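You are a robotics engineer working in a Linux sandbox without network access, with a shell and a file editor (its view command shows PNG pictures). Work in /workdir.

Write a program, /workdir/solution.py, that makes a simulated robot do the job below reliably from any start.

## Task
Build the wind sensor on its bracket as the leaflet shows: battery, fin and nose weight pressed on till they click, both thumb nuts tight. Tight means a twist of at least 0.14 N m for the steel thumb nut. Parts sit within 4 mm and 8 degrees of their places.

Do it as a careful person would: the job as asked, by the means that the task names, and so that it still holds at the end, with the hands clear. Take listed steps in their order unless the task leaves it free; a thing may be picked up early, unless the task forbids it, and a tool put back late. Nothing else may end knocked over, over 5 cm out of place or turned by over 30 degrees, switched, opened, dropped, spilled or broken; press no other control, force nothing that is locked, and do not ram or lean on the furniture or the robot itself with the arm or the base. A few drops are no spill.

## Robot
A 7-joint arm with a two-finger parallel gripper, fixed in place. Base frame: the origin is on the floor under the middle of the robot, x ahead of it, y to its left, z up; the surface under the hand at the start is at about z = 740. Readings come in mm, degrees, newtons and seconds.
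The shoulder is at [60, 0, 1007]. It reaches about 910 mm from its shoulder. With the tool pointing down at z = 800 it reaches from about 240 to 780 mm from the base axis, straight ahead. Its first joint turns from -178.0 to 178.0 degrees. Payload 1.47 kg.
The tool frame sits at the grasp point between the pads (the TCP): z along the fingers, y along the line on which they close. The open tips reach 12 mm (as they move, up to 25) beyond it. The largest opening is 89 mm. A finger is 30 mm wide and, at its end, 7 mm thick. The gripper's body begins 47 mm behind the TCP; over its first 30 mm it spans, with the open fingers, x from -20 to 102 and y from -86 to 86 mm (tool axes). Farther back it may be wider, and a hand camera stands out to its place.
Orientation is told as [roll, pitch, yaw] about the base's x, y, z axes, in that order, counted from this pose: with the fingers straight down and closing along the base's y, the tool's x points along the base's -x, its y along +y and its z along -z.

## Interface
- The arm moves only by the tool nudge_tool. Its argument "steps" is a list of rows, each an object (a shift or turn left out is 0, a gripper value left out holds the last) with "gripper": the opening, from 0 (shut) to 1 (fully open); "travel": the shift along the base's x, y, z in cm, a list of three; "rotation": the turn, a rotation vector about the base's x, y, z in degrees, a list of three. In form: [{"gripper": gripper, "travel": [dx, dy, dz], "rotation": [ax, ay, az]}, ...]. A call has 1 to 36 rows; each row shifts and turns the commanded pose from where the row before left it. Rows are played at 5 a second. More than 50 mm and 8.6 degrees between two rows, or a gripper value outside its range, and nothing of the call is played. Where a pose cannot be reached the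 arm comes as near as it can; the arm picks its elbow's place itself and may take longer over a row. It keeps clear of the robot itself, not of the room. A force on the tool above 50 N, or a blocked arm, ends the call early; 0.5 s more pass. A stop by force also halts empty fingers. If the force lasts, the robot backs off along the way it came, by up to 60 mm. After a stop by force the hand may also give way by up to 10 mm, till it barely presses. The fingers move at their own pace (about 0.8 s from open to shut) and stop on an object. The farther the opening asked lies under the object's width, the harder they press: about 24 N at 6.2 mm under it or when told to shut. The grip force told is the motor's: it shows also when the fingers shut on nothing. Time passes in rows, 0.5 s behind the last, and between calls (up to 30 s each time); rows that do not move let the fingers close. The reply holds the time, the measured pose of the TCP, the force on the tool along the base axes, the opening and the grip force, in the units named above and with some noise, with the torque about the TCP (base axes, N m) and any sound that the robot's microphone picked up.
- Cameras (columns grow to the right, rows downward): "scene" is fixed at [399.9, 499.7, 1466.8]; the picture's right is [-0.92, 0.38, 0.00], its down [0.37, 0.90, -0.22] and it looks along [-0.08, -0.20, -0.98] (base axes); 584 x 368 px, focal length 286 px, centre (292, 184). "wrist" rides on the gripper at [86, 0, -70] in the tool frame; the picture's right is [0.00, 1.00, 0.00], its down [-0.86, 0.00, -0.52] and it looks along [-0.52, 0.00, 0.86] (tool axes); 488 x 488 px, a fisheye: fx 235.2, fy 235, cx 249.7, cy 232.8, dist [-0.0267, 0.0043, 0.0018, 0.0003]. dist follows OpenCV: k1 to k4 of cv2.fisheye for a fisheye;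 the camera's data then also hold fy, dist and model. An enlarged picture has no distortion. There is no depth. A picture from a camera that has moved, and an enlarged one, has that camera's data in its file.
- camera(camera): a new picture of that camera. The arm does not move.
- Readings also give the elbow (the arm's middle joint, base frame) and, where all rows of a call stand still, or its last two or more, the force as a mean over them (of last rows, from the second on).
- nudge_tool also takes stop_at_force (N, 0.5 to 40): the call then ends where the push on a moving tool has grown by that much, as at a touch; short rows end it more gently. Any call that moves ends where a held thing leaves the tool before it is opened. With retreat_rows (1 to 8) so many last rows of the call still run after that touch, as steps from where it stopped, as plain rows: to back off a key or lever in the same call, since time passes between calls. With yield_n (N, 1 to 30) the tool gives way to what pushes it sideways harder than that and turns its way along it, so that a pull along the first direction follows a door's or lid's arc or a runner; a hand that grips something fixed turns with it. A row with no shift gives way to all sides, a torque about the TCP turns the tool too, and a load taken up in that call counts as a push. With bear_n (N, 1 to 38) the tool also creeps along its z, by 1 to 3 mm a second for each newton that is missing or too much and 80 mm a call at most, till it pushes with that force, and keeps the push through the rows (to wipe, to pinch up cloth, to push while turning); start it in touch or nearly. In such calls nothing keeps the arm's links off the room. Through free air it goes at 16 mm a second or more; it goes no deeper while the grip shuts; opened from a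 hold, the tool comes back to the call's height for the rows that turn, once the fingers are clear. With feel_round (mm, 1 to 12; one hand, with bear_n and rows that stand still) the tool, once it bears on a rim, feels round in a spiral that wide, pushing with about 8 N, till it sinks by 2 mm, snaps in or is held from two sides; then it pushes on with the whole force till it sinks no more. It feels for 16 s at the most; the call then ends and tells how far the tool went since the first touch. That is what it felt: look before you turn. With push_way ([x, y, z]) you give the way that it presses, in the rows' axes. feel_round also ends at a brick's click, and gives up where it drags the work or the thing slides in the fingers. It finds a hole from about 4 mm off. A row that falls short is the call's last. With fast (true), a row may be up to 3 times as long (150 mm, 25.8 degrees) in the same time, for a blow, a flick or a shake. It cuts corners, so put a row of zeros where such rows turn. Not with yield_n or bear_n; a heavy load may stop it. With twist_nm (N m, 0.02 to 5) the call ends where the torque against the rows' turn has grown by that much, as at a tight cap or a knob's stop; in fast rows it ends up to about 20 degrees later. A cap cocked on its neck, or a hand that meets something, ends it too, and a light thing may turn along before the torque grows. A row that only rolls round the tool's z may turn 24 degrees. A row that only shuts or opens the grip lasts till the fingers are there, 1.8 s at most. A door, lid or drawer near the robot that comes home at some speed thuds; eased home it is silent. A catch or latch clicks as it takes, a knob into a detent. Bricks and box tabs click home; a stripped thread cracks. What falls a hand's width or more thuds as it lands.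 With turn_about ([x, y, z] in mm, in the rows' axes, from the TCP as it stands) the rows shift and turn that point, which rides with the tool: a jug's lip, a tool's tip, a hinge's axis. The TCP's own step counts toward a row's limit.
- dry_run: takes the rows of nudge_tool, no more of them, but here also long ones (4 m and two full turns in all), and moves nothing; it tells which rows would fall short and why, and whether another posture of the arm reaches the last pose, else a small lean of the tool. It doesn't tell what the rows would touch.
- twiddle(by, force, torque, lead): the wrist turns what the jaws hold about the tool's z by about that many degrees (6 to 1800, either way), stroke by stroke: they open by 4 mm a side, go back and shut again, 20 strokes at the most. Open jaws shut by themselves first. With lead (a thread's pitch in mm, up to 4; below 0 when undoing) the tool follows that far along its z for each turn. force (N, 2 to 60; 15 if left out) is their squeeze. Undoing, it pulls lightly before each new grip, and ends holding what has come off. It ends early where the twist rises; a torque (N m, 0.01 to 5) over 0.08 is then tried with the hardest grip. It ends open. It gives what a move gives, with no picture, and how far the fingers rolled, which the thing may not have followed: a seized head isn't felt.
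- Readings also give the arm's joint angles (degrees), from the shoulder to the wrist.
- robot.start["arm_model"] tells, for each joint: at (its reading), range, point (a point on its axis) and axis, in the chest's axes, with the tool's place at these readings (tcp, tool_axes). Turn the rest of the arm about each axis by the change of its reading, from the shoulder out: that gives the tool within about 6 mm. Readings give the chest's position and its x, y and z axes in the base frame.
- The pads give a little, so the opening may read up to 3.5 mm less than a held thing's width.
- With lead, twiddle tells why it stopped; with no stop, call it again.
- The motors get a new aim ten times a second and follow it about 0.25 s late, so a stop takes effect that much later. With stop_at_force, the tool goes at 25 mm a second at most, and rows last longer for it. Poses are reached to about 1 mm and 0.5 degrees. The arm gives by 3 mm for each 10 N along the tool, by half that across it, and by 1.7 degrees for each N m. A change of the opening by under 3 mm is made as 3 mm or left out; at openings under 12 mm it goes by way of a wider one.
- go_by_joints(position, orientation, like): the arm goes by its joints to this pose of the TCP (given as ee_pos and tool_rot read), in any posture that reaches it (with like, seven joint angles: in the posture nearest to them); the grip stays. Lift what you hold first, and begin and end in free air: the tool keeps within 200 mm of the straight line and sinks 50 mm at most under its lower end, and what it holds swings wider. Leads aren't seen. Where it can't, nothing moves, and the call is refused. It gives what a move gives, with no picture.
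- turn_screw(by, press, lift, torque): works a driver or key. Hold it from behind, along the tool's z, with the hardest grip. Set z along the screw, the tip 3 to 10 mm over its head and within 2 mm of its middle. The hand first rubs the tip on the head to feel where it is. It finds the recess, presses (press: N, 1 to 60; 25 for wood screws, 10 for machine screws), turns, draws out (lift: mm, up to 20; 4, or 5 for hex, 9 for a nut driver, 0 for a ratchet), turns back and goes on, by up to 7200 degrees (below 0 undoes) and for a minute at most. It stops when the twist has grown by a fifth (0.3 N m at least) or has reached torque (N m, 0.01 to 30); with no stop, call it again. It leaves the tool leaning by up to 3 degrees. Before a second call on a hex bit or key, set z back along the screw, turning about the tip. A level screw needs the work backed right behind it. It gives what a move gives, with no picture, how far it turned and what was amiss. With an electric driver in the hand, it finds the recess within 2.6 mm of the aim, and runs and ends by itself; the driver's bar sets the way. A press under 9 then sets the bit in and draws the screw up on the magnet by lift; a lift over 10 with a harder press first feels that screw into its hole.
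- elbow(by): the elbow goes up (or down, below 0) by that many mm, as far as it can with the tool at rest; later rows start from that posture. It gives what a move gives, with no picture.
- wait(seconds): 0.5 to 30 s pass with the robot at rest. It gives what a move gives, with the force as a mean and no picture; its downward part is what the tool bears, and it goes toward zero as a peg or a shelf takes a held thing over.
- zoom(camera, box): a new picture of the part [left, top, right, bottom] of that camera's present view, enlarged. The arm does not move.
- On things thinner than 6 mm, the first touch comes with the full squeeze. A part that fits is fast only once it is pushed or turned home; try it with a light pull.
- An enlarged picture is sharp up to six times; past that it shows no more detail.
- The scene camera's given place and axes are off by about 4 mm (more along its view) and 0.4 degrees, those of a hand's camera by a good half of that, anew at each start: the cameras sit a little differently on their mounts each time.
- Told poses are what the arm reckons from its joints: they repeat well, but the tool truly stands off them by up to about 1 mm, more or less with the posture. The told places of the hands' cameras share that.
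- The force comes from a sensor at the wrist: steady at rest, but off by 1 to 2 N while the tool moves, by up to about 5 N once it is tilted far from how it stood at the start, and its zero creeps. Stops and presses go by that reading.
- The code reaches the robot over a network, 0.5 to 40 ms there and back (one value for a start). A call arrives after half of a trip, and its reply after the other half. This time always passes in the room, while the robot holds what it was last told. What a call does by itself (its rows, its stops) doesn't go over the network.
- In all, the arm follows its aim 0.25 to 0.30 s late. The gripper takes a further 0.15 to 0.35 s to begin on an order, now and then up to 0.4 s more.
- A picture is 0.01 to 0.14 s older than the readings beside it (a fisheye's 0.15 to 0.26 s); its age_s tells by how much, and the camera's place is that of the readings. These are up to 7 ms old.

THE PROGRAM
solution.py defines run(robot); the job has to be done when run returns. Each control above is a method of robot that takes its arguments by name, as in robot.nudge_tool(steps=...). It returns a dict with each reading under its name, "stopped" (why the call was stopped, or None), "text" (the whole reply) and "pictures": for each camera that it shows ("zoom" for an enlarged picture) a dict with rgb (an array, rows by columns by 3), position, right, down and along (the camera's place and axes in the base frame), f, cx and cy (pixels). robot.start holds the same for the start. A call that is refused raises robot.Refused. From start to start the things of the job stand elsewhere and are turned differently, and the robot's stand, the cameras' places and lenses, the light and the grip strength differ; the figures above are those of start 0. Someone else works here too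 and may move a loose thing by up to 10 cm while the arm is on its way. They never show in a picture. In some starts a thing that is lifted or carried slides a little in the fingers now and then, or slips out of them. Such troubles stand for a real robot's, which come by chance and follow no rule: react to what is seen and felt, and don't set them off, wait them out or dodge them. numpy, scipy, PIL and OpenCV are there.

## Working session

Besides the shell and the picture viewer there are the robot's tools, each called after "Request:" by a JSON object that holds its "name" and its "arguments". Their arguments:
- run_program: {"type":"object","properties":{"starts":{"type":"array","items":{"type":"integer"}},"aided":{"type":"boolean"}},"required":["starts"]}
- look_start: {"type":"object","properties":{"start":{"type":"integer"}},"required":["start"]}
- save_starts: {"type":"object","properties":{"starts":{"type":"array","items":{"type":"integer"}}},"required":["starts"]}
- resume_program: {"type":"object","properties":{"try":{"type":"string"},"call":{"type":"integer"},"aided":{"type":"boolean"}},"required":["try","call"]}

Start 0 reads:
time_s: 0.0
ee_pos: [250.8, 375.3, 1085.3]
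tool_rot: [0.0, 0.0, 0.0]
wrist_force: [0.0, 0.0, 0.0]
moment: [0.0, 0.0, 0.0]
width: 88.8
grasp_force: 0.2
joint angles: [62.3, -11.1, 0.6, 109.4, 0.1, 81.7, -117.1]
elbow: [57.0, -4.0, 1304.8]
chest position: [0.0, -0.0, 1006.9]
chest axes: [[1.0, 0.0, 0.0], [0.0, 1.0, 0.0], [0.0, 0.0, 1.0]]
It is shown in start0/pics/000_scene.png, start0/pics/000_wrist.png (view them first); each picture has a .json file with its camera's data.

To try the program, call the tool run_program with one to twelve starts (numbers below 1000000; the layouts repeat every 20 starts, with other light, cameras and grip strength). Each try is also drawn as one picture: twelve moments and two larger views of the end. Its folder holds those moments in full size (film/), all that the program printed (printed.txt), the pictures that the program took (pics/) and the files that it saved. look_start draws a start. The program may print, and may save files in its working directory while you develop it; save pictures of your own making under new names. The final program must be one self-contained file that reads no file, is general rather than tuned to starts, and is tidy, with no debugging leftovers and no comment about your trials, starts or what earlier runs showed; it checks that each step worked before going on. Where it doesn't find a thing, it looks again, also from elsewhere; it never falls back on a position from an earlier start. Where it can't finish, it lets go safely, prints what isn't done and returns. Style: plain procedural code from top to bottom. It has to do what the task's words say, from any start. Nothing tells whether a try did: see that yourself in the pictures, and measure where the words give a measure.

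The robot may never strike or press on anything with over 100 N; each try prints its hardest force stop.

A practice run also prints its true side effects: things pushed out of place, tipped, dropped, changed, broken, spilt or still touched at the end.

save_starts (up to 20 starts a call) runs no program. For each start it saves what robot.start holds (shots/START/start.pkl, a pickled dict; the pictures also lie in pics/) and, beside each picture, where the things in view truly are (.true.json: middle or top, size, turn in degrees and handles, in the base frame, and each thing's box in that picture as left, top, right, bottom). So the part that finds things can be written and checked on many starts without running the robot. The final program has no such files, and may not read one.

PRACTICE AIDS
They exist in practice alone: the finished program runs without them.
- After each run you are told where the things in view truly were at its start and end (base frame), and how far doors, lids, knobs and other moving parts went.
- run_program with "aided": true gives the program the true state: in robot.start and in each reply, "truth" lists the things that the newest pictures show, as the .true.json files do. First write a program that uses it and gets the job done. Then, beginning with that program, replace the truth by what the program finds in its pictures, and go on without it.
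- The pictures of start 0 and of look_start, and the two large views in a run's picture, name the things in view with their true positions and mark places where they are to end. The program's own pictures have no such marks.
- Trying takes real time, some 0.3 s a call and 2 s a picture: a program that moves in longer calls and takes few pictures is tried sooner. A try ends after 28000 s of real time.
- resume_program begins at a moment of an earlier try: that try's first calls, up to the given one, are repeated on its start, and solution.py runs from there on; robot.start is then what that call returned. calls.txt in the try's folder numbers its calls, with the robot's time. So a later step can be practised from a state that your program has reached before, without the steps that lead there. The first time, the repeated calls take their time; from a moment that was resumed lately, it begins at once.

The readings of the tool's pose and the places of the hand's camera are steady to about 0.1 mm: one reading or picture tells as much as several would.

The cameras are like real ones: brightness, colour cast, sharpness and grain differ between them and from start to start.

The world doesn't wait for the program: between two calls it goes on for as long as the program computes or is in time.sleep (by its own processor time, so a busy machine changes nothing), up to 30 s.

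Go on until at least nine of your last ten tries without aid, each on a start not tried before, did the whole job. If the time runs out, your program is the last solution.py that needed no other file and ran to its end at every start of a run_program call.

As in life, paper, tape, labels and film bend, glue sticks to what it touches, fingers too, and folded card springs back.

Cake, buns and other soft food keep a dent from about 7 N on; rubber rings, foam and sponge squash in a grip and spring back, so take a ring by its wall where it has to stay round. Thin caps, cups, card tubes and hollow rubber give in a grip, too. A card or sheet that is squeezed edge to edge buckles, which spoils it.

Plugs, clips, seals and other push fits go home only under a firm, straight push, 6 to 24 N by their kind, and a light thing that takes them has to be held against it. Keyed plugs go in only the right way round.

```bash
cd /workdir; ls -laR . | head -50; cat start0/pics/*.json; nproc; free -g; python3 -c "import cv2, numpy, scipy; print(cv2.__version__, numpy.__version__, scipy.__version__)"
```

```text
.:
total 16
drwxr-xr-x  4 agent agent 4096 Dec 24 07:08 .
drwxr-xr-x 22 root  root  4096 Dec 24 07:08 ..
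drwxr-xr-x  2 agent agent 4096 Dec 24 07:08 pics
drwxr-xr-x  3 agent agent 4096 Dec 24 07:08 start0

./pics:
total 8
drwxr-xr-x 2 agent agent 4096 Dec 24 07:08 .
drwxr-xr-x 4 agent agent 4096 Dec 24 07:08 ..

./start0:
total 12
drwxr-xr-x 3 agent agent 4096 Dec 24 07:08 .
drwxr-xr-x 4 agent agent 4096 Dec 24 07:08 ..
drwxr-xr-x 2 agent agent 4096 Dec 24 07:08 pics

./start0/pics:
total 656
drwxr-xr-x 2 agent agent   4096 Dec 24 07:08 .
drwxr-xr-x 3 agent agent   4096 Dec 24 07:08 ..
-rw-r--r-- 1 agent agent    195 Jan  1  1970 000_scene.json
-rw-r--r-- 1 agent agent 357888 Jan  1  1970 000_scene.png
-rw-r--r-- 1 agent agent    270 Jan  1  1970 000_wrist.json
-rw-r--r-- 1 agent agent 291728 Jan  1  1970 000_wrist.png
{"position": [399.9, 499.7, 1466.8], "right": [-0.9244, 0.3814, 0.0], "down": [0.3721, 0.902, -0.2189], "along": [-0.0835, -0.2023, -0.9758], "f": 286.2, "cx": 292.0, "cy": 184.0, "age_s": 0.077}{"position": [165.7, 375.8, 1155.9], "right": [-0.0007, 1.0, -0.0003], "down": [0.8562, 0.0008, 0.5166], "along": [0.5166, 0.0001, -0.8562], "f": 235.2, "cx": 249.7, "cy": 232.8, "fy": 235.0, "dist": [-0.0267, 0.0043, 0.0018, 0.0003], "model": "fisheye", "age_s": 0.202}2
               total        used        free      shared  buff/cache   available
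Mem:               3           0           3           0           0           3
Swap:              0           0           0
4.12.0 2.3.5 1.16.1
```

View /workdir/start0/pics/000_scene.png

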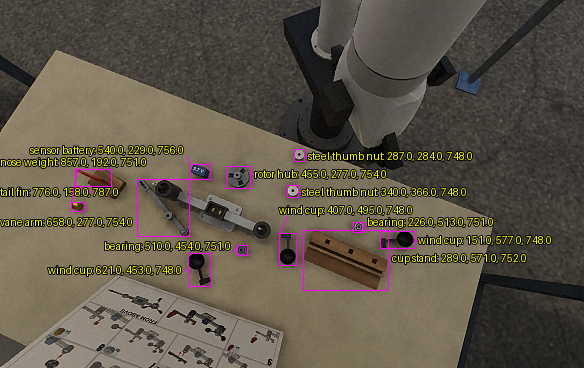

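View /workdir/start0/pics/000_wrist.png

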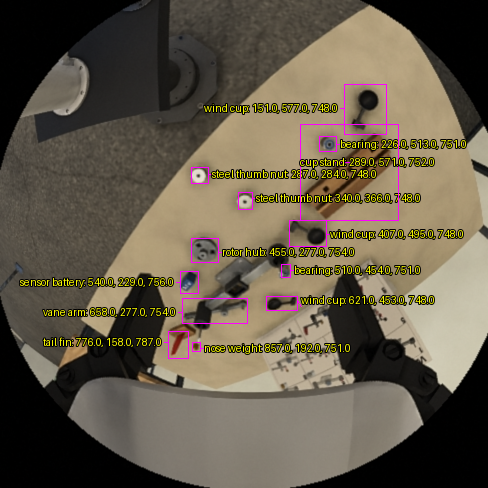

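Request:
{"name": "save_starts", "arguments": {"starts": [0,1,2,3,4,5,6,7,8,9,10,11,12,13,14,15,16,17,18,19]}}

```text
shots/0: start.pkl, pics/000_scene.true.json, pics/000_wrist.true.json
shots/1: start.pkl, pics/000_scene.true.json, pics/000_wrist.true.json
shots/2: start.pkl, pics/000_scene.true.json, pics/000_wrist.true.json
shots/3: start.pkl, pics/000_scene.true.json, pics/000_wrist.true.json
shots/4: start.pkl, pics/000_scene.true.json, pics/000_wrist.true.json
shots/5: start.pkl, pics/000_scene.true.json, pics/000_wrist.true.json
shots/6: start.pkl, pics/000_scene.true.json, pics/000_wrist.true.json
shots/7: start.pkl, pics/000_scene.true.json, pics/000_wrist.true.json
shots/8: start.pkl, pics/000_scene.true.json, pics/000_wrist.true.json
shots/9: start.pkl, pics/000_scene.true.json, pics/000_wrist.true.json
shots/10: start.pkl, pics/000_scene.true.json, pics/000_wrist.true.json
shots/11: start.pkl, pics/000_scene.true.json, pics/000_wrist.true.json
shots/12: start.pkl, pics/000_scene.true.json, pics/000_wrist.true.json
shots/13: start.pkl, pics/000_scene.true.json, pics/000_wrist.true.json
shots/14: start.pkl, pics/000_scene.true.json, pics/000_wrist.true.json
shots/15: start.pkl, pics/000_scene.true.json, pics/000_wrist.true.json
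shots/16: start.pkl, pics/000_scene.true.json, pics/000_wrist.true.json
shots/17: start.pkl, pics/000_scene.true.json, pics/000_wrist.true.json
shots/18: start.pkl, pics/000_scene.true.json, pics/000_wrist.true.json
shots/19: start.pkl, pics/000_scene.true.json, pics/000_wrist.true.json
```

```bash
cd /workdir; ls -R shots/0; python3 -c "
import json
for t in json.load(open('shots/0/pics/000_scene.true.json')): print(t)
"; cat shots/0/pics/000_scene.true.json | head -c 600; python3 -c "
import pickle
d=pickle.load(open('shots/0/start.pkl','rb'))
for k,v in d.items():
    if k=='pictures':
        for c,p in v.items(): print(c,{a:(b if a!='rgb' else b.shape) for a,b in p.items()})
    else: print(k,v)
"
```

```text
shots/0:
pics
start.pkl

shots/0/pics:
000_scene.json
000_scene.png
000_scene.true.json
000_wrist.json
000_wrist.png
000_wrist.true.json
time_s
things
{"time_s": 0.0, "things": [{"name": "bearing", "centre": [510.0, 454.0, 751.0], "size": [22.0, 22.0, 22.0], "yaw": 117.0, "tilt": 0, "foot_top_z": [740.0, 762.0], "box": [237, 245, 247, 255]}, {"name": "bearing", "centre": [226.0, 513.0, 751.0], "size": [22.0, 22.0, 22.0], "yaw": 125.0, "tilt": 0, "foot_top_z": [740.0, 762.0], "box": [353, 222, 363, 232]}, {"name": "rotor hub", "centre": [455.0, 277.0, 754.0], "size": [56.0, 56.0, 28.0], "yaw": -60.0, "tilt": 0, "foot_top_z": [740.0, 768.0], "box": [227, 166, 250, 188]}, {"name": "wind cup", "centre": [151.0, 577.0, 748.0], "size": [78.0, 23.0stopped None
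text time_s: 0.0
ee_pos: [250.8, 375.3, 1085.3]
tool_rot: [0.0, 0.0, 0.0]
wrist_force: [0.0, 0.0, 0.0]
moment: [0.0, 0.0, 0.0]
width: 88.8
grasp_force: 0.2
joint angles: [62.3, -11.1, 0.6, 109.4, 0.1, 81.7, -117.1]
elbow: [57.0, -4.0, 1304.8]
chest position: [0.0, -0.0, 1006.9]
chest axes: [[1.0, 0.0, 0.0], [0.0, 1.0, 0.0], [0.0, 0.0, 1.0]]
time_s 0.0
ee_pos [250.8, 375.3, 1085.3]
tool_rot [0.0, 0.0, 0.0]
wrist_force [0.0, 0.0, 0.0]
moment [0.0, 0.0, 0.0]
width 88.8
grasp_force 0.2
joint angles [62.3, -11.1, 0.6, 109.4, 0.1, 81.7, -117.1]
elbow [57.0, -4.0, 1304.8]
chest position [0.0, -0.0, 1006.9]
chest axes [[1.0, 0.0, 0.0], [0.0, 1.0, 0.0], [0.0, 0.0, 1.0]]
scene {'position': array([ 399.9,  499.7, 1466.8]), 'right': array([-0.9244,  0.3814,  0.    ]), 'down': array([ 0.3721,  0.902 , -0.2189]), 'along': array([-0.0835, -0.2023, -0.9758]), 'f': 286.2, 'cx': 292.0, 'cy': 184.0, 'age_s': 0.077, 'rgb': (368, 584, 3)}
wrist {'position': array([ 165.7,  375.8, 1155.9]), 'right': array([-7.e-04,  1.e+00, -3.e-04]), 'down': array([8.562e-01, 8.000e-04, 5.166e-01]), 'along': array([ 5.166e-01,  1.000e-04, -8.562e-01]), 'f': 235.2, 'cx': 249.7, 'cy': 232.8, 'fy': 235.0, 'dist': array([-0.0267,  0.0043,  0.0018,  0.0003]), 'model': 'fisheye', 'age_s': 0.202, 'rgb': (488, 488, 3)}
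arm_model {'at': [62.31, -11.13, 0.64, 109.38, 0.15, 81.74, -117.06], 'range': [[-175.0, 175.0], [-116.0, 118.0], [-175.0, 175.0], [-3.0, 181.0], [-175.0, 175.0], [-95.0, 178.0], [-175.0, 175.0]], 'point': [[60.0, 0.0, 0.0], [60.0, 0.0, 0.0], [33.7, -50.1, 287.5], [57.1, -4.2, 297.6], [216.4, 307.6, 325.1], [216.4, 307.6, 325.1], [250.9, 375.3, 228.1]], 'axis': [[0.0, 0.0, 1.0], [-0.8855, 0.4647, 0.0], [-0.0897, -0.1709, 0.9812], [-0.8905, 0.455, -0.0022], [0.4505, 0.8811, -0.1436], [-0.8903, 0.4553, 0.0004], [-0.0003, 0.0003, -1.0]], 'slides': [False, False, False, False, False, False, False], 'tcp': [250.9, 375.3, 78.3], 'tool_axes': [[-1.0, 0.0005, 0.0003], [0.0005, 1.0, 0.0003], [-0.0003, 0.0003, -1.0]]}
```

```bash
cd /workdir; python3 -c "
import json
for s in [0,1,2]:
  print(s)
  for t in json.load(open(f'shots/{s}/pics/000_scene.true.json'))['things']: print(t)
"; python3 -c "
from PIL import Image
W=Image.new('RGB',(584*3,368*4))
for k in range(2):
  for i in range(10):
    W.paste(Image.open(f'shots/{i+10*k}/pics/000_scene.png'),((i%3)*584,(i//3)*368))
  W.save(f'pics/all{k}.png')
"
```

```text
0
{'name': 'bearing', 'centre': [510.0, 454.0, 751.0], 'size': [22.0, 22.0, 22.0], 'yaw': 117.0, 'tilt': 0, 'foot_top_z': [740.0, 762.0], 'box': [237, 245, 247, 255]}
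{'name': 'bearing', 'centre': [226.0, 513.0, 751.0], 'size': [22.0, 22.0, 22.0], 'yaw': 125.0, 'tilt': 0, 'foot_top_z': [740.0, 762.0], 'box': [353, 222, 363, 232]}
{'name': 'rotor hub', 'centre': [455.0, 277.0, 754.0], 'size': [56.0, 56.0, 28.0], 'yaw': -60.0, 'tilt': 0, 'foot_top_z': [740.0, 768.0], 'box': [227, 166, 250, 188]}
{'name': 'wind cup', 'centre': [151.0, 577.0, 748.0], 'size': [78.0, 23.0, 40.0], 'yaw': 162.0, 'tilt': 90, 'foot_top_z': [730.0, 767.0], 'box': [380, 231, 414, 248]}
{'name': 'wind cup', 'centre': [407.0, 495.0, 748.0], 'size': [78.0, 23.0, 40.0], 'yaw': 66.0, 'tilt': 90, 'foot_top_z': [730.0, 767.0], 'box': [279, 233, 296, 265]}
{'name': 'wind cup', 'centre': [621.0, 453.0, 748.0], 'size': [78.0, 23.0, 40.0], 'yaw': -95.0, 'tilt': 90, 'foot_top_z': [730.0, 767.0], 'box': [188, 253, 211, 286]}
{'name': 'vane arm', 'centre': [658.0, 277.0, 754.0], 'size': [190.0, 20.0, 28.0], 'yaw': -69.0, 'tilt': 0, 'foot_top_z': [740.0, 768.0], 'box': [137, 179, 189, 236]}
{'name': 'tail fin', 'centre': [776.0, 158.0, 787.0], 'size': [48.0, 4.0, 84.0], 'yaw': -53.0, 'tilt': 0, 'foot_top_z': [745.0, 829.0], 'box': [75, 169, 111, 186]}
{'name': 'nose weight', 'centre': [857.0, 192.0, 751.0], 'size': [20.0, 20.0, 22.0], 'yaw': 146.0, 'tilt': 0, 'foot_top_z': [740.0, 762.0], 'box': [71, 202, 84, 211]}
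{'name': 'sensor battery', 'centre': [540.0, 229.0, 756.0], 'size': [36.0, 22.0, 32.0], 'yaw': 139.0, 'tilt': 0, 'foot_top_z': [740.0, 772.0], 'box': [190, 164, 210, 179]}
{'name': 'steel thumb nut', 'centre': [287.0, 284.0, 748.0], 'size': [28.0, 28.0, 16.0], 'yaw': -112.0, 'tilt': 0, 'foot_top_z': [740.0, 756.0], 'box': [294, 149, 304, 161]}
{'name': 'steel thumb nut', 'centre': [340.0, 366.0, 748.0], 'size': [28.0, 28.0, 16.0], 'yaw': 37.0, 'tilt': 0, 'foot_top_z': [740.0, 756.0], 'box': [287, 185, 298, 197]}
{'name': 'cup stand', 'centre': [289.0, 571.0, 752.0], 'size': [190.0, 76.0, 24.0], 'yaw': -45.0, 'tilt': 0, 'foot_top_z': [740.0, 763.0], 'box': [303, 230, 388, 290]}
1
{'name': 'bearing', 'centre': [292.0, 398.0, 751.0], 'size': [22.0, 22.0, 22.0], 'yaw': 106.0, 'tilt': 0, 'foot_top_z': [740.0, 762.0], 'box': [65, 237, 76, 246]}
{'name': 'bearing', 'centre': [290.0, 253.0, 751.0], 'size': [22.0, 22.0, 22.0], 'yaw': -74.0, 'tilt': 0, 'foot_top_z': [740.0, 762.0], 'box': [95, 252, 106, 262]}
{'name': 'rotor hub', 'centre': [330.0, 70.0, 754.0], 'size': [56.0, 56.0, 28.0], 'yaw': -73.0, 'tilt': 0, 'foot_top_z': [740.0, 768.0], 'box': [144, 259, 166, 278]}
{'name': 'wind cup', 'centre': [593.0, 557.0, 748.0], 'size': [78.0, 23.0, 40.0], 'yaw': -51.0, 'tilt': 90, 'foot_top_z': [730.0, 767.0], 'box': [104, 172, 124, 183]}
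{'name': 'wind cup', 'centre': [537.0, 310.0, 748.0], 'size': [78.0, 23.0, 40.0], 'yaw': -47.0, 'tilt': 90, 'foot_top_z': [730.0, 767.0], 'box': [137, 196, 158, 209]}
{'name': 'wind cup', 'centre': [467.0, 486.0, 752.0], 'size': [78.0, 23.0, 40.0], 'yaw': 170.0, 'tilt': 90, 'foot_top_z': [730.0, 774.0], 'box': [88, 194, 111, 206]}
{'name': 'vane arm', 'centre': [661.0, -220.0, 754.0], 'size': [190.0, 20.0, 28.0], 'yaw': -88.0, 'tilt': 0, 'foot_top_z': [740.0, 768.0], 'box': [265, 213, 316, 233]}
{'name': 'tail fin', 'centre': [412.0, -237.0, 787.0], 'size': [48.0, 4.0, 84.0], 'yaw': -124.0, 'tilt': 0, 'foot_top_z': [745.0, 829.0], 'box': [254, 268, 261, 285]}
{'name': 'nose weight', 'centre': [443.0, 39.0, 751.0], 'size': [20.0, 20.0, 22.0], 'yaw': -14.0, 'tilt': 0, 'foot_top_z': [740.0, 762.0], 'box': [185, 240, 193, 248]}
{'name': 'sensor battery', 'centre': [525.0, -27.0, 756.0], 'size': [36.0, 22.0, 32.0], 'yaw': -177.0, 'tilt': 0, 'foot_top_z': [740.0, 772.0], 'box': [214, 223, 226, 239]}
{'name': 'steel thumb nut', 'centre': [293.0, 299.0, 748.0], 'size': [28.0, 28.0, 16.0], 'yaw': 88.0, 'tilt': 0, 'foot_top_z': [740.0, 756.0], 'box': [86, 247, 97, 256]}
{'name': 'steel thumb nut', 'centre': [469.0, -42.0, 748.0], 'size': [28.0, 28.0, 16.0], 'yaw': 120.0, 'tilt': 0, 'foot_top_z': [740.0, 756.0], 'box': [209, 242, 219, 251]}
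{'name': 'leaflet', 'centre': [731.0, 198.0, 873.0], 'size': [420.0, 193.0, 265.0], 'yaw': -77.0, 'tilt': 0, 'foot_top_z': [740.0, 1005.0], 'box': [146, 114, 260, 204]}
{'name': 'cup stand', 'centre': [421.0, 490.0, 752.0], 'size': [190.0, 76.0, 24.0], 'yaw': -75.0, 'tilt': 0, 'foot_top_z': [740.0, 763.0], 'box': [57, 200, 119, 220]}
2
{'name': 'bearing', 'centre': [467.0, 511.0, 751.0], 'size': [22.0, 22.0, 22.0], 'yaw': -71.0, 'tilt': 0, 'foot_top_z': [740.0, 762.0], 'box': [155, 264, 166, 274]}
{'name': 'bearing', 'centre': [361.0, 336.0, 751.0], 'size': [22.0, 22.0, 22.0], 'yaw': -144.0, 'tilt': 0, 'foot_top_z': [740.0, 762.0], 'box': [223, 230, 232, 239]}
{'name': 'rotor hub', 'centre': [638.0, 372.0, 754.0], 'size': [56.0, 56.0, 28.0], 'yaw': -62.0, 'tilt': 0, 'foot_top_z': [740.0, 768.0], 'box': [143, 198, 163, 215]}
{'name': 'wind cup', 'centre': [428.0, 441.0, 748.0], 'size': [78.0, 23.0, 40.0], 'yaw': 11.0, 'tilt': 90, 'foot_top_z': [730.0, 767.0], 'box': [174, 244, 203, 261]}
{'name': 'wind cup', 'centre': [416.0, 644.0, 748.0], 'size': [78.0, 23.0, 40.0], 'yaw': -64.0, 'tilt': 90, 'foot_top_z': [730.0, 767.0], 'box': [127, 310, 146, 346]}
{'name': 'wind cup', 'centre': [481.0, 253.0, 748.0], 'size': [78.0, 23.0, 40.0], 'yaw': -131.0, 'tilt': 90, 'foot_top_z': [730.0, 767.0], 'box': [201, 190, 224, 207]}
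{'name': 'vane arm', 'centre': [551.0, -28.0, 754.0], 'size': [190.0, 20.0, 28.0], 'yaw': 85.0, 'tilt': 0, 'foot_top_z': [740.0, 768.0], 'box': [227, 122, 260, 155]}
{'name': 'tail fin', 'centre': [483.0, -83.0, 787.0], 'size': [48.0, 4.0, 84.0], 'yaw': -71.0, 'tilt': 0, 'foot_top_z': [745.0, 829.0], 'box': [264, 115, 267, 138]}
{'name': 'nose weight', 'centre': [610.0, -52.0, 751.0], 'size': [20.0, 20.0, 22.0], 'yaw': 68.0, 'tilt': 0, 'foot_top_z': [740.0, 762.0]}
{'name': 'sensor battery', 'centre': [633.0, 52.0, 756.0], 'size': [36.0, 22.0, 32.0], 'yaw': -43.0, 'tilt': 0, 'foot_top_z': [740.0, 772.0]}
{'name': 'steel thumb nut', 'centre': [558.0, 398.0, 748.0], 'size': [28.0, 28.0, 16.0], 'yaw': -62.0, 'tilt': 0, 'foot_top_z': [740.0, 756.0], 'box': [160, 218, 170, 228]}
{'name': 'steel thumb nut', 'centre': [502.0, 157.0, 748.0], 'size': [28.0, 28.0, 16.0], 'yaw': -71.0, 'tilt': 0, 'foot_top_z': [740.0, 756.0], 'box': [222, 171, 230, 179]}
{'name': 'fin stand', 'centre': [481.0, -78.0, 748.0], 'size': [80.0, 50.0, 17.0], 'yaw': -71.0, 'tilt': 0, 'foot_top_z': [740.0, 757.0], 'box': [257, 127, 273, 145]}
```

View /workdir/pics/all0.png

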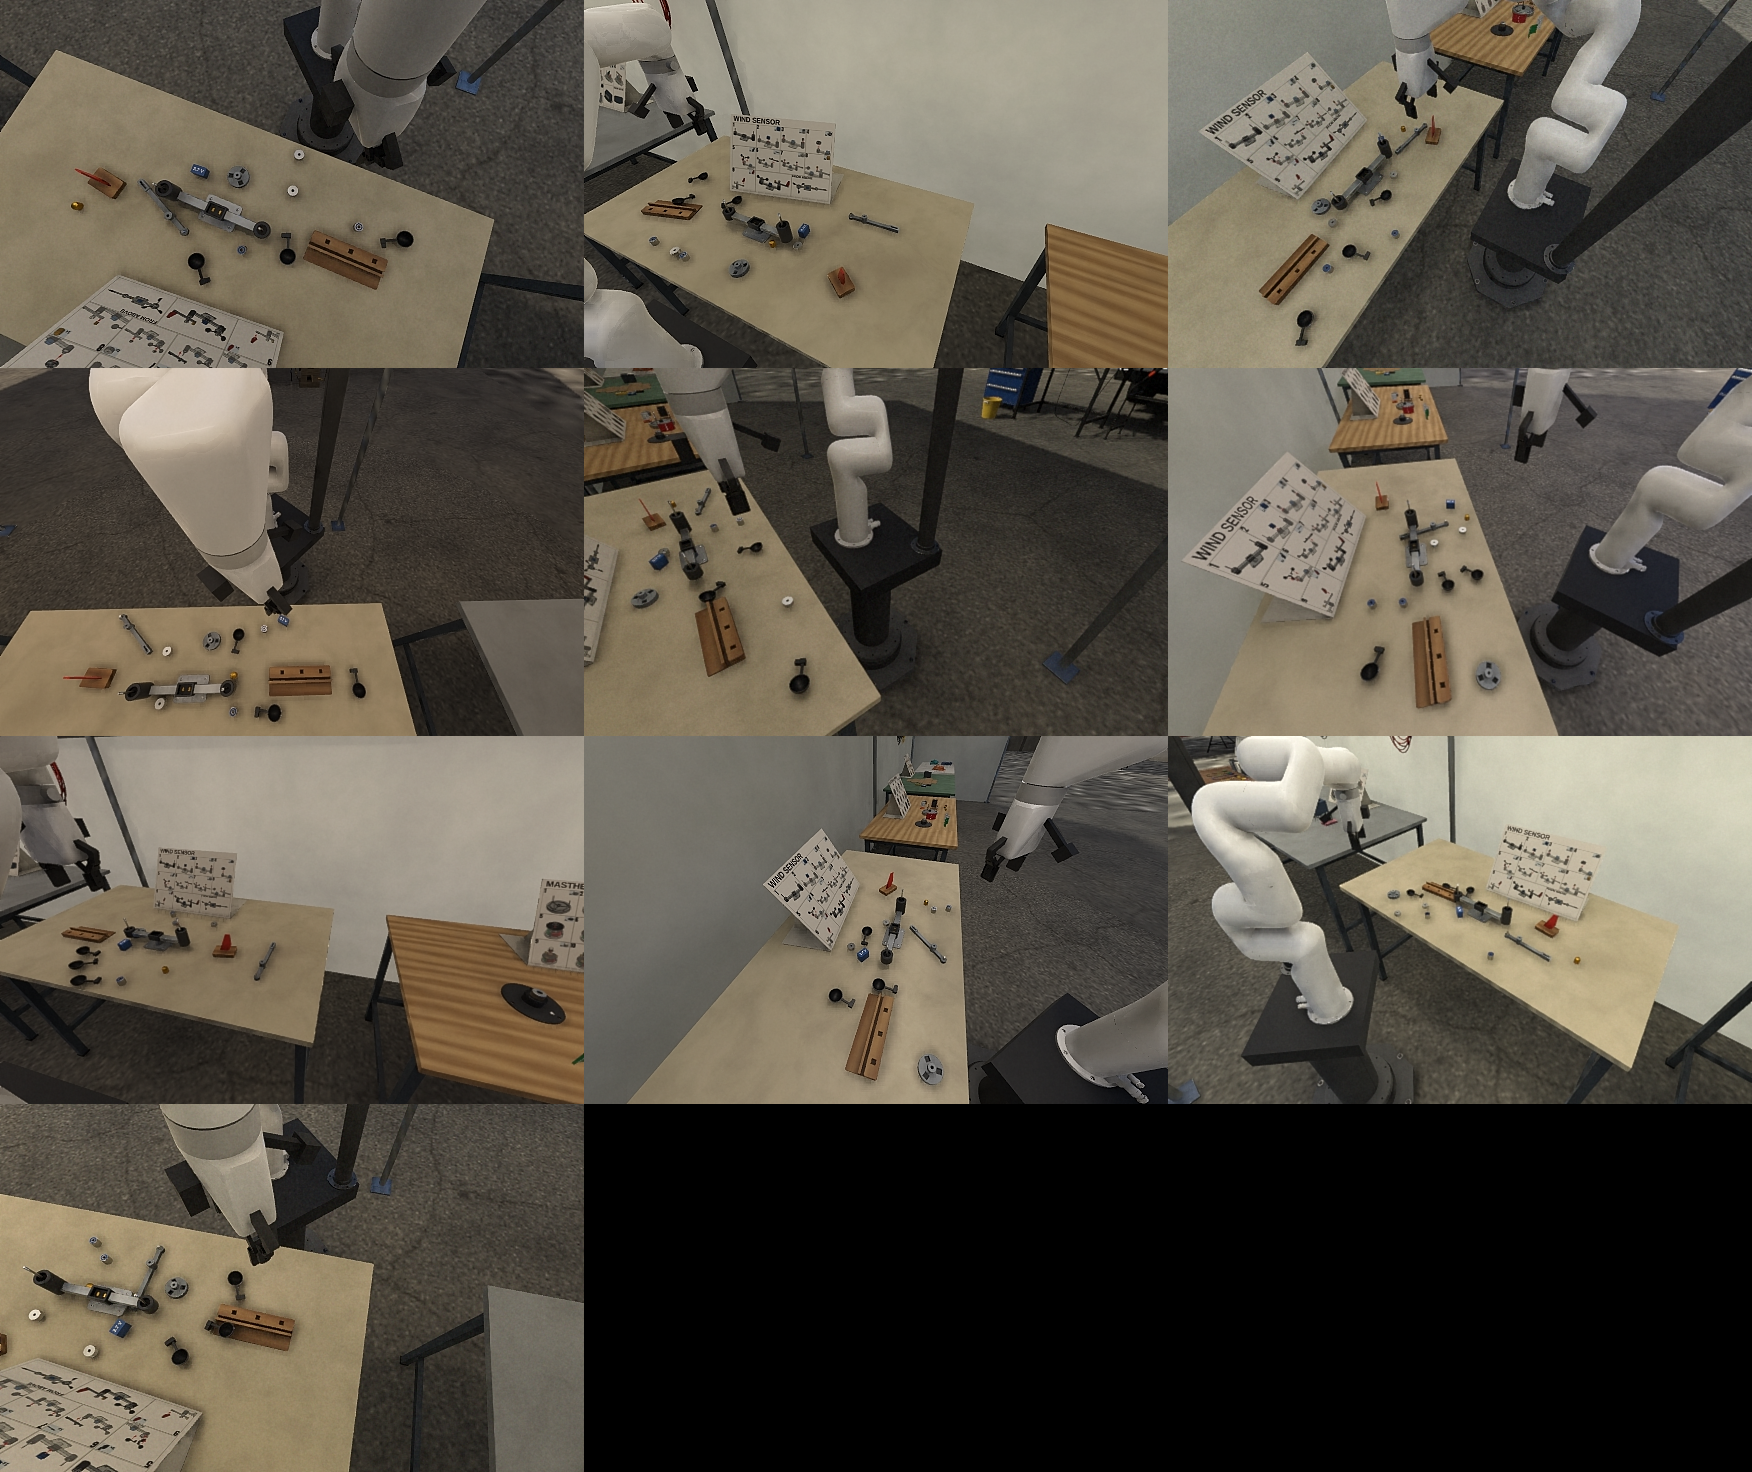

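View /workdir/pics/all1.png

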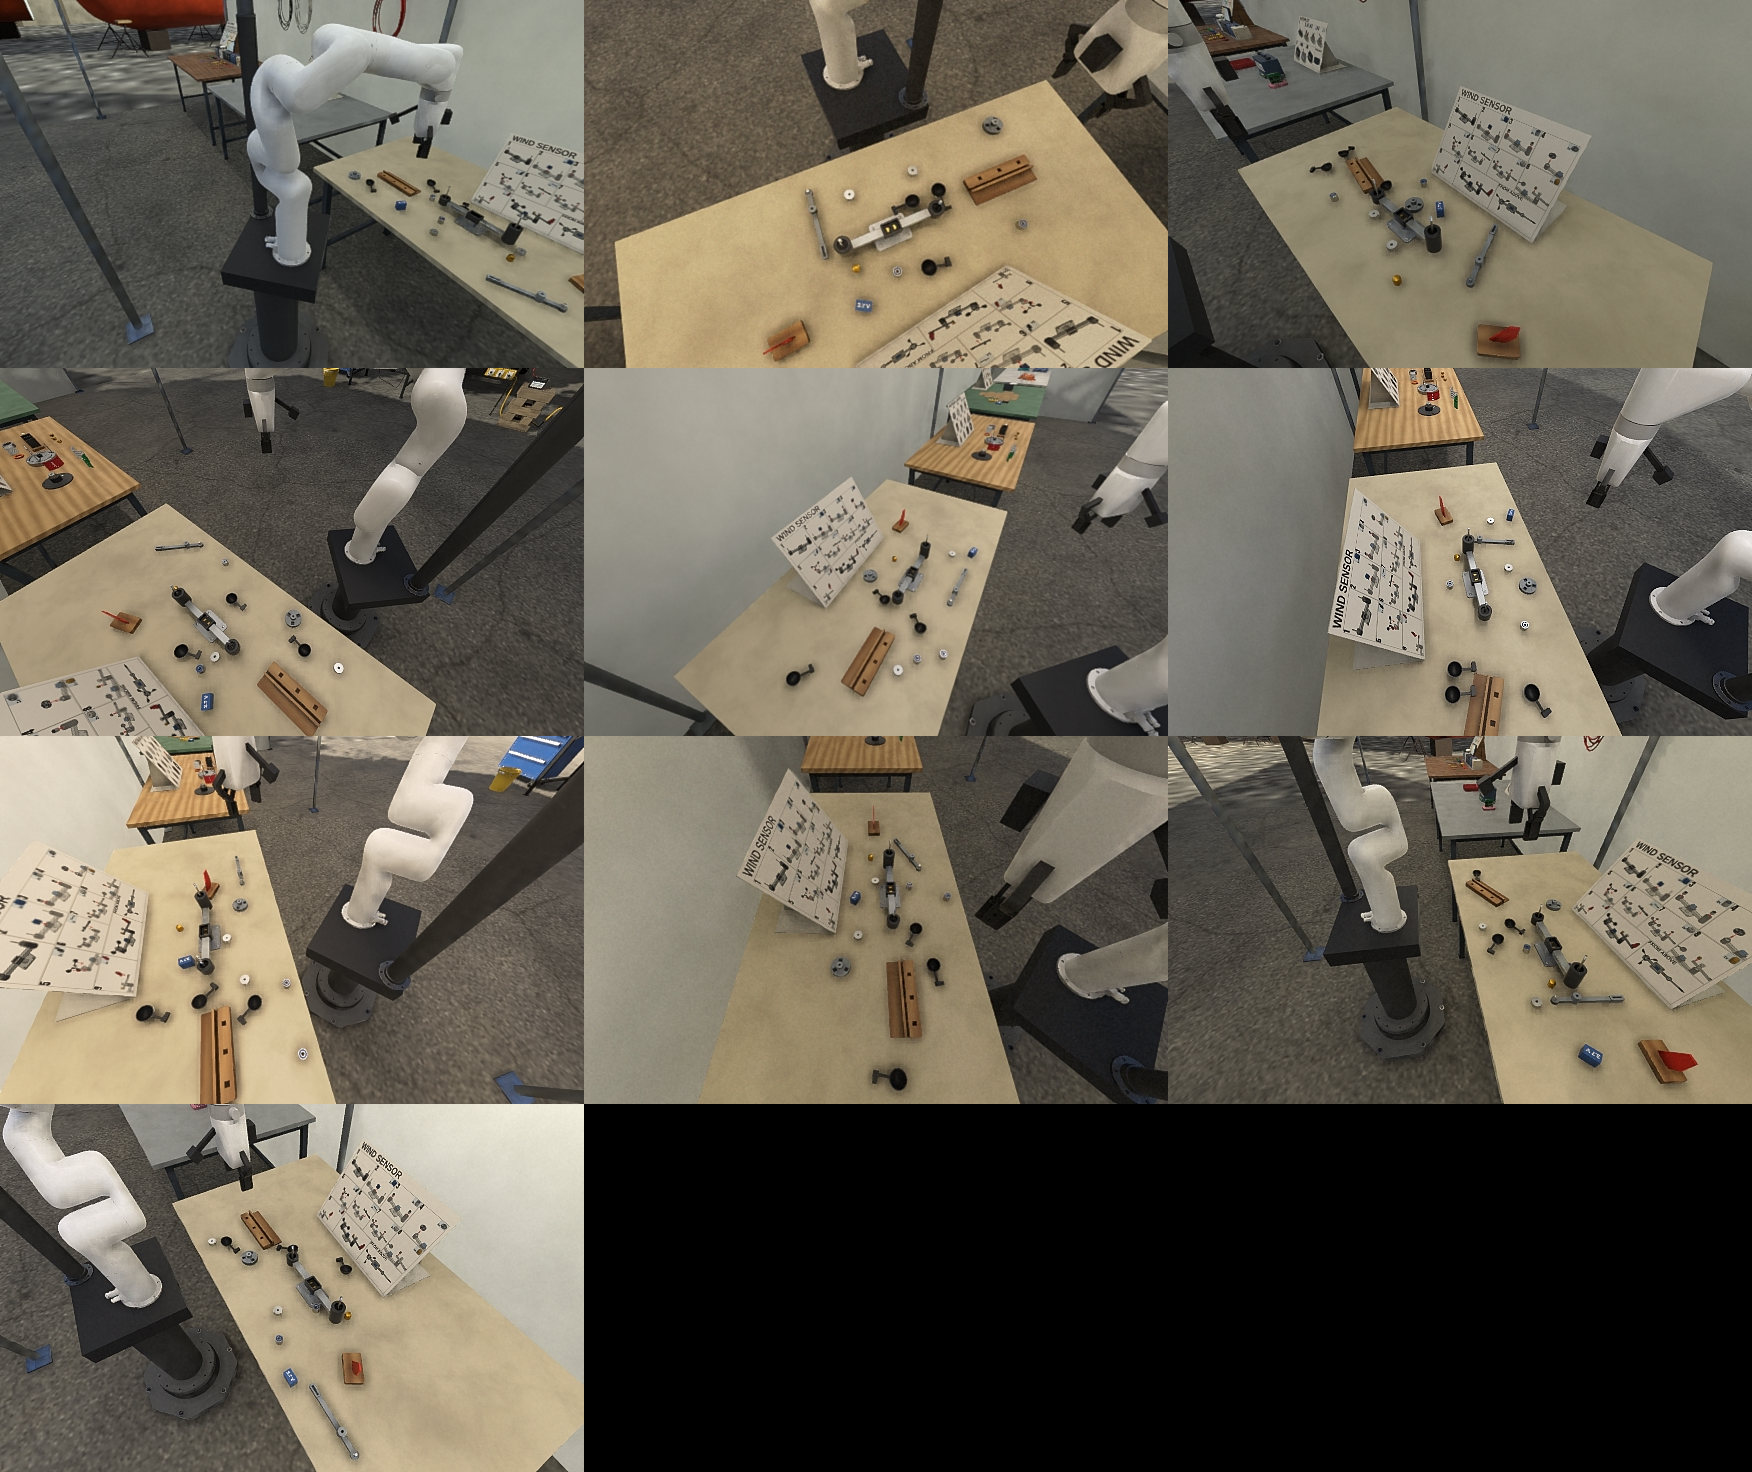

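```bash
cd /workdir; cat > solution.py <<'E'
def run(robot):
    for b in ([140,108,265,208],[143,112,205,165],[198,116,260,169],[143,150,205,203],[198,155,260,208]):
        r=robot.zoom(camera="scene", box=b)
        print(r["text"], r["pictures"]["zoom"]["rgb"].shape, {k:v for k,v in r["pictures"]["zoom"].items() if k!='rgb'})
    print(robot.start.get("truth"))
    print(dir(robot))
E
```

```text
(no output)
```

Request:
{"name": "run_program", "arguments": {"starts": [1], "aided": true}}

```text
start 1: the program ran to its end; ended at 0 s after 5 calls; force stops 0; side effects: none; picture: runs/002_start1/film.png
truly, at the start (base frame, mm): bearing middle [292.0, 398.0, 751.0], turned 106.0 degrees; bearing middle [290.0, 253.0, 751.0], turned -74.0 degrees; rotor hub middle [330.0, 70.0, 754.0], turned -73.0 degrees; wind cup middle [593.0, 557.0, 748.0], turned -51.0 degrees; wind cup middle [537.0, 310.0, 748.0], turned -47.0 degrees; wind cup middle [467.0, 486.0, 752.0], turned 170.0 degrees; vane arm middle [661.0, -220.0, 754.0], turned -88.0 degrees; tail fin middle [412.0, -237.0, 787.0], turned -124.0 degrees; nose weight middle [443.0, 39.0, 751.0], turned -14.0 degrees; sensor battery middle [525.0, -27.0, 756.0], turned -177.0 degrees; steel thumb nut middle [293.0, 299.0, 748.0], turned 88.0 degrees; steel thumb nut middle [469.0, -42.0, 748.0], turned 120.0 degrees; leaflet middle [731.0, 198.0, 873.0], turned -77.0 degrees; cup stand middle [421.0, 490.0, 752.0], turned -75.0 degrees
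truly, at the end (base frame, mm): bearing middle [292.0, 398.0, 751.0], turned 106.0 degrees; bearing middle [290.0, 253.0, 751.0], turned -74.0 degrees; rotor hub middle [330.0, 70.0, 754.0], turned -73.0 degrees; wind cup middle [593.0, 557.0, 748.0], turned -51.0 degrees; wind cup middle [537.0, 310.0, 748.0], turned -47.0 degrees; wind cup middle [467.0, 486.0, 752.0], turned 170.0 degrees; vane arm middle [661.0, -220.0, 754.0], turned -88.0 degrees; tail fin middle [412.0, -237.0, 787.0], turned -124.0 degrees; nose weight middle [443.0, 39.0, 751.0], turned -14.0 degrees; sensor battery middle [525.0, -27.0, 756.0], turned -177.0 degrees; steel thumb nut middle [293.0, 299.0, 748.0], turned 88.0 degrees; steel thumb nut middle [469.0, -42.0, 748.0], turned 120.0 degrees; leaflet middle [731.0, 198.0, 873.0], turned -77.0 degrees; cup stand middle [421.0, 490.0, 752.0], turned -75.0 degrees
77,  0.3207, -0.6295]), 'f': 1927.8, 'cx': 729.4, 'cy': 201.4, 'age_s': 0.093}
[{'name': 'bearing', 'centre': [292.0, 398.0, 751.0], 'size': [22.0, 22.0, 22.0], 'yaw': 106.0, 'tilt': 0, 'foot_top_z': [740.0, 762.0]}, {'name': 'bearing', 'centre': [290.0, 253.0, 751.0], 'size': [22.0, 22.0, 22.0], 'yaw': -74.0, 'tilt': 0, 'foot_top_z': [740.0, 762.0]}, {'name': 'rotor hub', 'centre': [330.0, 70.0, 754.0], 'size': [56.0, 56.0, 28.0], 'yaw': -73.0, 'tilt': 0, 'foot_top_z': [740.0, 768.0]}, {'name': 'wind cup', 'centre': [593.0, 557.0, 748.0], 'size': [78.0, 23.0, 40.0], 'yaw': -51.0, 'tilt': 90, 'foot_top_z': [730.0, 767.0]}, {'name': 'wind cup', 'centre': [537.0, 310.0, 748.0], 'size': [78.0, 23.0, 40.0], 'yaw': -47.0, 'tilt': 90, 'foot_top_z': [730.0, 767.0]}, {'name': 'wind cup', 'centre': [467.0, 486.0, 752.0], 'size': [78.0, 23.0, 40.0], 'yaw': 170.0, 'tilt': 90, 'foot_top_z':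 [730.0, 774.0]}, {'name': 'vane arm', 'centre': [661.0, -220.0, 754.0], 'size': [190.0, 20.0, 28.0], 'yaw': -88.0, 'tilt': 0, 'foot_top_z': [740.0, 768.0]}, {'name': 'tail fin', 'centre': [412.0, -237.0, 787.0], 'size': [48.0, 4.0, 84.0], 'yaw': -124.0, 'tilt': 0, 'foot_top_z': [745.0, 829.0]}, {'name': 'nose weight', 'centre': [443.0, 39.0, 751.0], 'size': [20.0, 20.0, 22.0], 'yaw': -14.0, 'tilt': 0, 'foot_top_z': [740.0, 762.0]}, {'name': 'sensor battery', 'centre': [525.0, -27.0, 756.0], 'size': [36.0, 22.0, 32.0], 'yaw': -177.0, 'tilt': 0, 'foot_top_z': [740.0, 772.0]}, {'name': 'steel thumb nut', 'centre': [293.0, 299.0, 748.0], 'size': [28.0, 28.0, 16.0], 'yaw': 88.0, 'tilt': 0, 'foot_top_z': [740.0, 756.0]}, {'name': 'steel thumb nut', 'centre': [469.0, -42.0, 748.0], 'size': [28.0, 28.0, 16.0], 'yaw': 120.0, 'tilt': 0, 'foot_top_z': [740.0, 756.0]}, {'name': 'leaflet', 'centre': [731.0, 198.0, 873.0], 'size': [420.0, 193.0, 265.0], 'yaw': -77.0, 'tilt': 0, 'foot_top_z': [740.0, 1005.0]}, {'name': 'cup stand', 'centre': [421.0, 490.0, 752.0], 'size': [190.0, 76.0, 24.0], 'yaw': -75.0, 'tilt': 0, 'foot_top_z': [740.0, 763.0]}]
['Refused', '__class__', '__delattr__', '__dict__', '__dir__', '__doc__', '__eq__', '__firstlineno__', '__format__', '__ge__', '__getattr__', '__getattribute__', '__getstate__', '__gt__', '__hash__', '__init__', '__init_subclass__', '__le__', '__lt__', '__module__', '__ne__', '__new__', '__reduce__', '__reduce_ex__', '__repr__', '__setattr__', '__sizeof__', '__static_attributes__', '__str__', '__subclasshook__', '__weakref__', '_answer', '_n', 'start']
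```

```bash
cd /workdir; ls -R runs/002_start1 | head -40; head -c 1500 runs/002_start1/printed.txt; cat runs/002_start1/calls.txt
```

```text
runs/002_start1:
calls.txt
film
film.png
pics
printed.txt
solution.py

runs/002_start1/film:
00_0s.png
01_0s.png
02_0s.png
03_0s.png
04_0s.png
05_0s.png
06_0s.png
07_0s.png
08_0s.png
09_0s.png
10_0s.png
11_0s.png

runs/002_start1/pics:
000_scene.json
000_scene.png
000_wrist.json
000_wrist.png
001_zoom.json
001_zoom.png
002_zoom.json
002_zoom.png
003_zoom.json
003_zoom.png
004_zoom.json
004_zoom.png
005_zoom.json
005_zoom.png
3.68 times; it has an f, cx and cy of its own (368, 584, 3) {'position': array([  50.9, -499.6, 1467.3]), 'right': array([ 0.4127, -0.9109,  0.    ]), 'down': array([-0.5734, -0.2598, -0.777 ]), 'along': array([ 0.7077,  0.3207, -0.6295]), 'f': 1021.7, 'cx': 621.4, 'cy': 279.7, 'age_s': 0.1}
6.94 times; it has an f, cx and cy of its own (368, 584, 3) {'position': array([  50.9, -499.6, 1467.3]), 'right': array([ 0.4127, -0.9109,  0.    ]), 'down': array([-0.5734, -0.2598, -0.777 ]), 'along': array([ 0.7077,  0.3207, -0.6295]), 'f': 1927.8, 'cx': 1111.3, 'cy': 499.9, 'age_s': 0.073}
6.94 times; it has an f, cx and cy of its own (368, 584, 3) {'position': array([  50.9, -499.6, 1467.3]), 'right': array([ 0.4127, -0.9109,  0.    ]), 'down': array([-0.5734, -0.2598, -0.777 ]), 'along': array([ 0.7077,  0.3207, -0.6295]), 'f': 1927.8, 'cx': 729.4, 'cy': 472.2, 'age_s': 0.09}
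6.94 times; it has an f, cx and cy of its own (368, 584, 3) {'position': array([  50.9, -499.6, 1467.3]), 'right': array([ 0.4127, -0.9109,  0.    ]), 'down': array([-0.5734, -0.2598, -0.777 ]), 'along': array([ 0.7077,  0.3207, -0.6295]), 'f': 1927.8, 'cx': 1111.3, 'cy': 236.1, 'age_s': 0.086}
6.94 times; it has an f, cx and cy of its own (368, 584, 3) {'position': array([  50.9, -499.6, 1467.3]), 'right': array([ 0.4127, -0.9109,  0.    ]), 'down': array([-0.5734, -0.2598, -0.777 ]), 'along': array([ 0.7077,  0.3207, -0.6295]), 'f': 1927.8, 'cx': 729.4, 'cy': 201.4, 'age_s': 0.093}
[{'name': 'bearing', 'cent1 0.0 s zoom
2 0.1 s zoom
3 0.1 s zoom
4 0.1 s zoom
5 0.2 s zoom
```

View /workdir/runs/002_start1/pics/001_zoom.png

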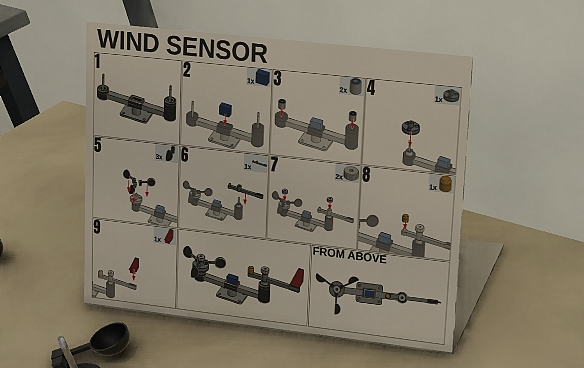

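View /workdir/runs/002_start1/film.png

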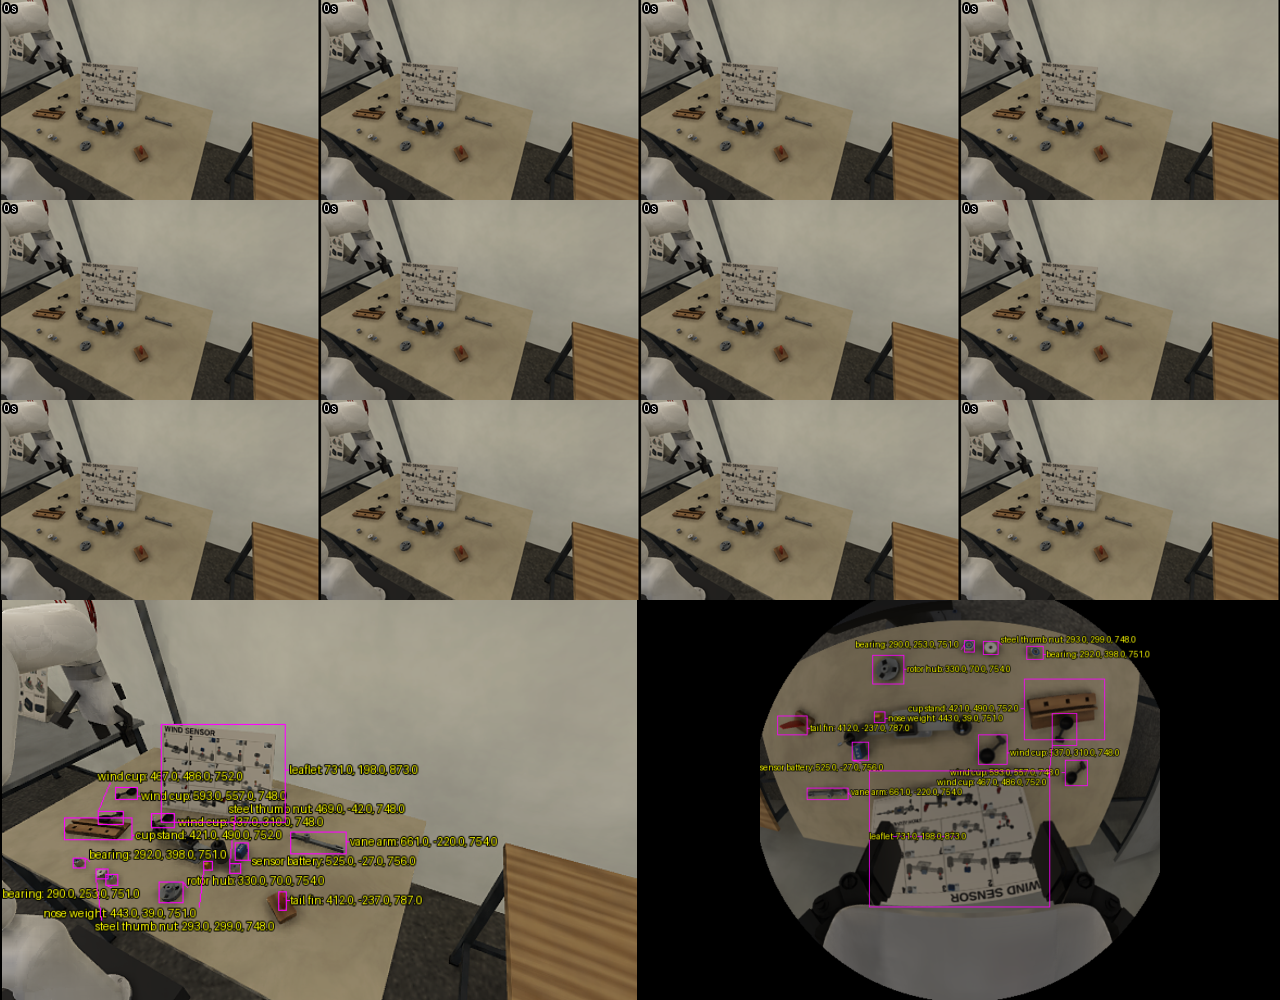

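```bash
mkdir -p /workdir/dev; cd /workdir; cat > dev/base.py <<'E'
import numpy as np, cv2, pickle, os, time
from scipy.spatial.transform import Rotation as Rot
R0=np.diag([-1.,1,-1])
def tool_R(rpy): return Rot.from_euler('xyz',rpy,degrees=True).as_matrix()@R0
def tool_rpy(R): return Rot.from_matrix(R@R0).as_euler('xyz',degrees=True)
class S: pass
def init(robot):
    S.robot=robot; S.last=robot.start
    S.p=np.array(robot.start['ee_pos'],float); S.R=tool_R(robot.start['tool_rot']); S.n=0
def rows_to(p,R,step=40,turn=8,grip=None):
    d=np.array(p,float)-S.p; rv=Rot.from_matrix(R@S.R.T).as_rotvec(degrees=True)
    n=int(max(1,np.ceil(np.linalg.norm(d)/step),np.ceil(np.linalg.norm(rv)/turn)))
    row={'travel':list(d/n/10),'rotation':list(rv/n)}
    if grip is not None: row['gripper']=grip
    return [dict(row) for _ in range(n)]
def go(p,R=None,step=40,turn=8,grip=None,**kw):
    R=S.R if R is None else R
    rows=rows_to(p,R,step,turn,grip)
    for i in range(0,len(rows),36):
        r=S.robot.nudge_tool(steps=rows[i:i+36],**kw)
    S.p=np.array(p,float); S.R=R; S.last=r
    print('go',np.round(p,1),np.round(tool_rpy(R),1),'->',r['ee_pos'],r['tool_rot'],r['wrist_force'],r['width'],r['stopped'],list(r['pictures']))
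    return r
def project(c,P):
    d=np.atleast_2d(P)-c['position']; x,y,z=d@c['right'],d@c['down'],d@c['along']
    if c.get('model')=='fisheye':
        r=np.hypot(x,y)+1e-9; t=np.arctan2(r,z); k=c['dist']
        td=t*(1+k[0]*t**2+k[1]*t**4+k[2]*t**6+k[3]*t**8)
        return np.stack([c['cx']+c['f']*td*x/r,c['cy']+c['fy']*td*y/r],-1)
    return np.stack([c['cx']+c['f']*x/z,c['cy']+c['f']*y/z],-1)
def wrist_cam():
    c=dict(S.robot.start['pictures']['wrist'])
    R=tool_R(S.last['tool_rot']); p=np.array(S.last['ee_pos'])
    Rs=tool_R(S.robot.start['tool_rot']); ps=np.array(S.robot.start['ee_pos'])
    c['position']=p+R@Rs.T@(c['position']-ps)
    for k in ('right','down','along'): c[k]=R@Rs.T@c[k]
    return c
def zoom_at(P,half):
    c=wrist_cam(); u=project(c,np.array(P,float))[0]
    h=half*c['f']/np.linalg.norm(np.array(P)-c['position'])
    b=[int(u[0]-h),int(u[1]-h),int(u[0]+h),int(u[1]+h)]
    b=[min(max(x,0),488) for x in b]
    r=S.robot.zoom(camera='wrist',box=b); print('zoom',b,r['text'][-80:]); return r
E
cat > dev/e1.py <<'E'
def run(robot):
    init(robot)
    r=go([540,155,1020],tool_R([0,-20,13])); print(r['text'])
    robot.camera(camera='wrist')
    c=np.array([731,198,873.]); a=np.radians(-77); u=np.array([np.cos(a),np.sin(a),0]); v=np.array([-np.sin(a)*.58,np.cos(a)*.58,.81])
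    for vv in (60,-20,-100):
      for uu in (-140,-45,45,140):
        zoom_at(c+u*uu+v*vv,62)
    print(os.getcwd(), os.path.exists('/workdir/dev/base.py'))
E
cat dev/base.py dev/e1.py > solution.py
```

```text
(no output)
```

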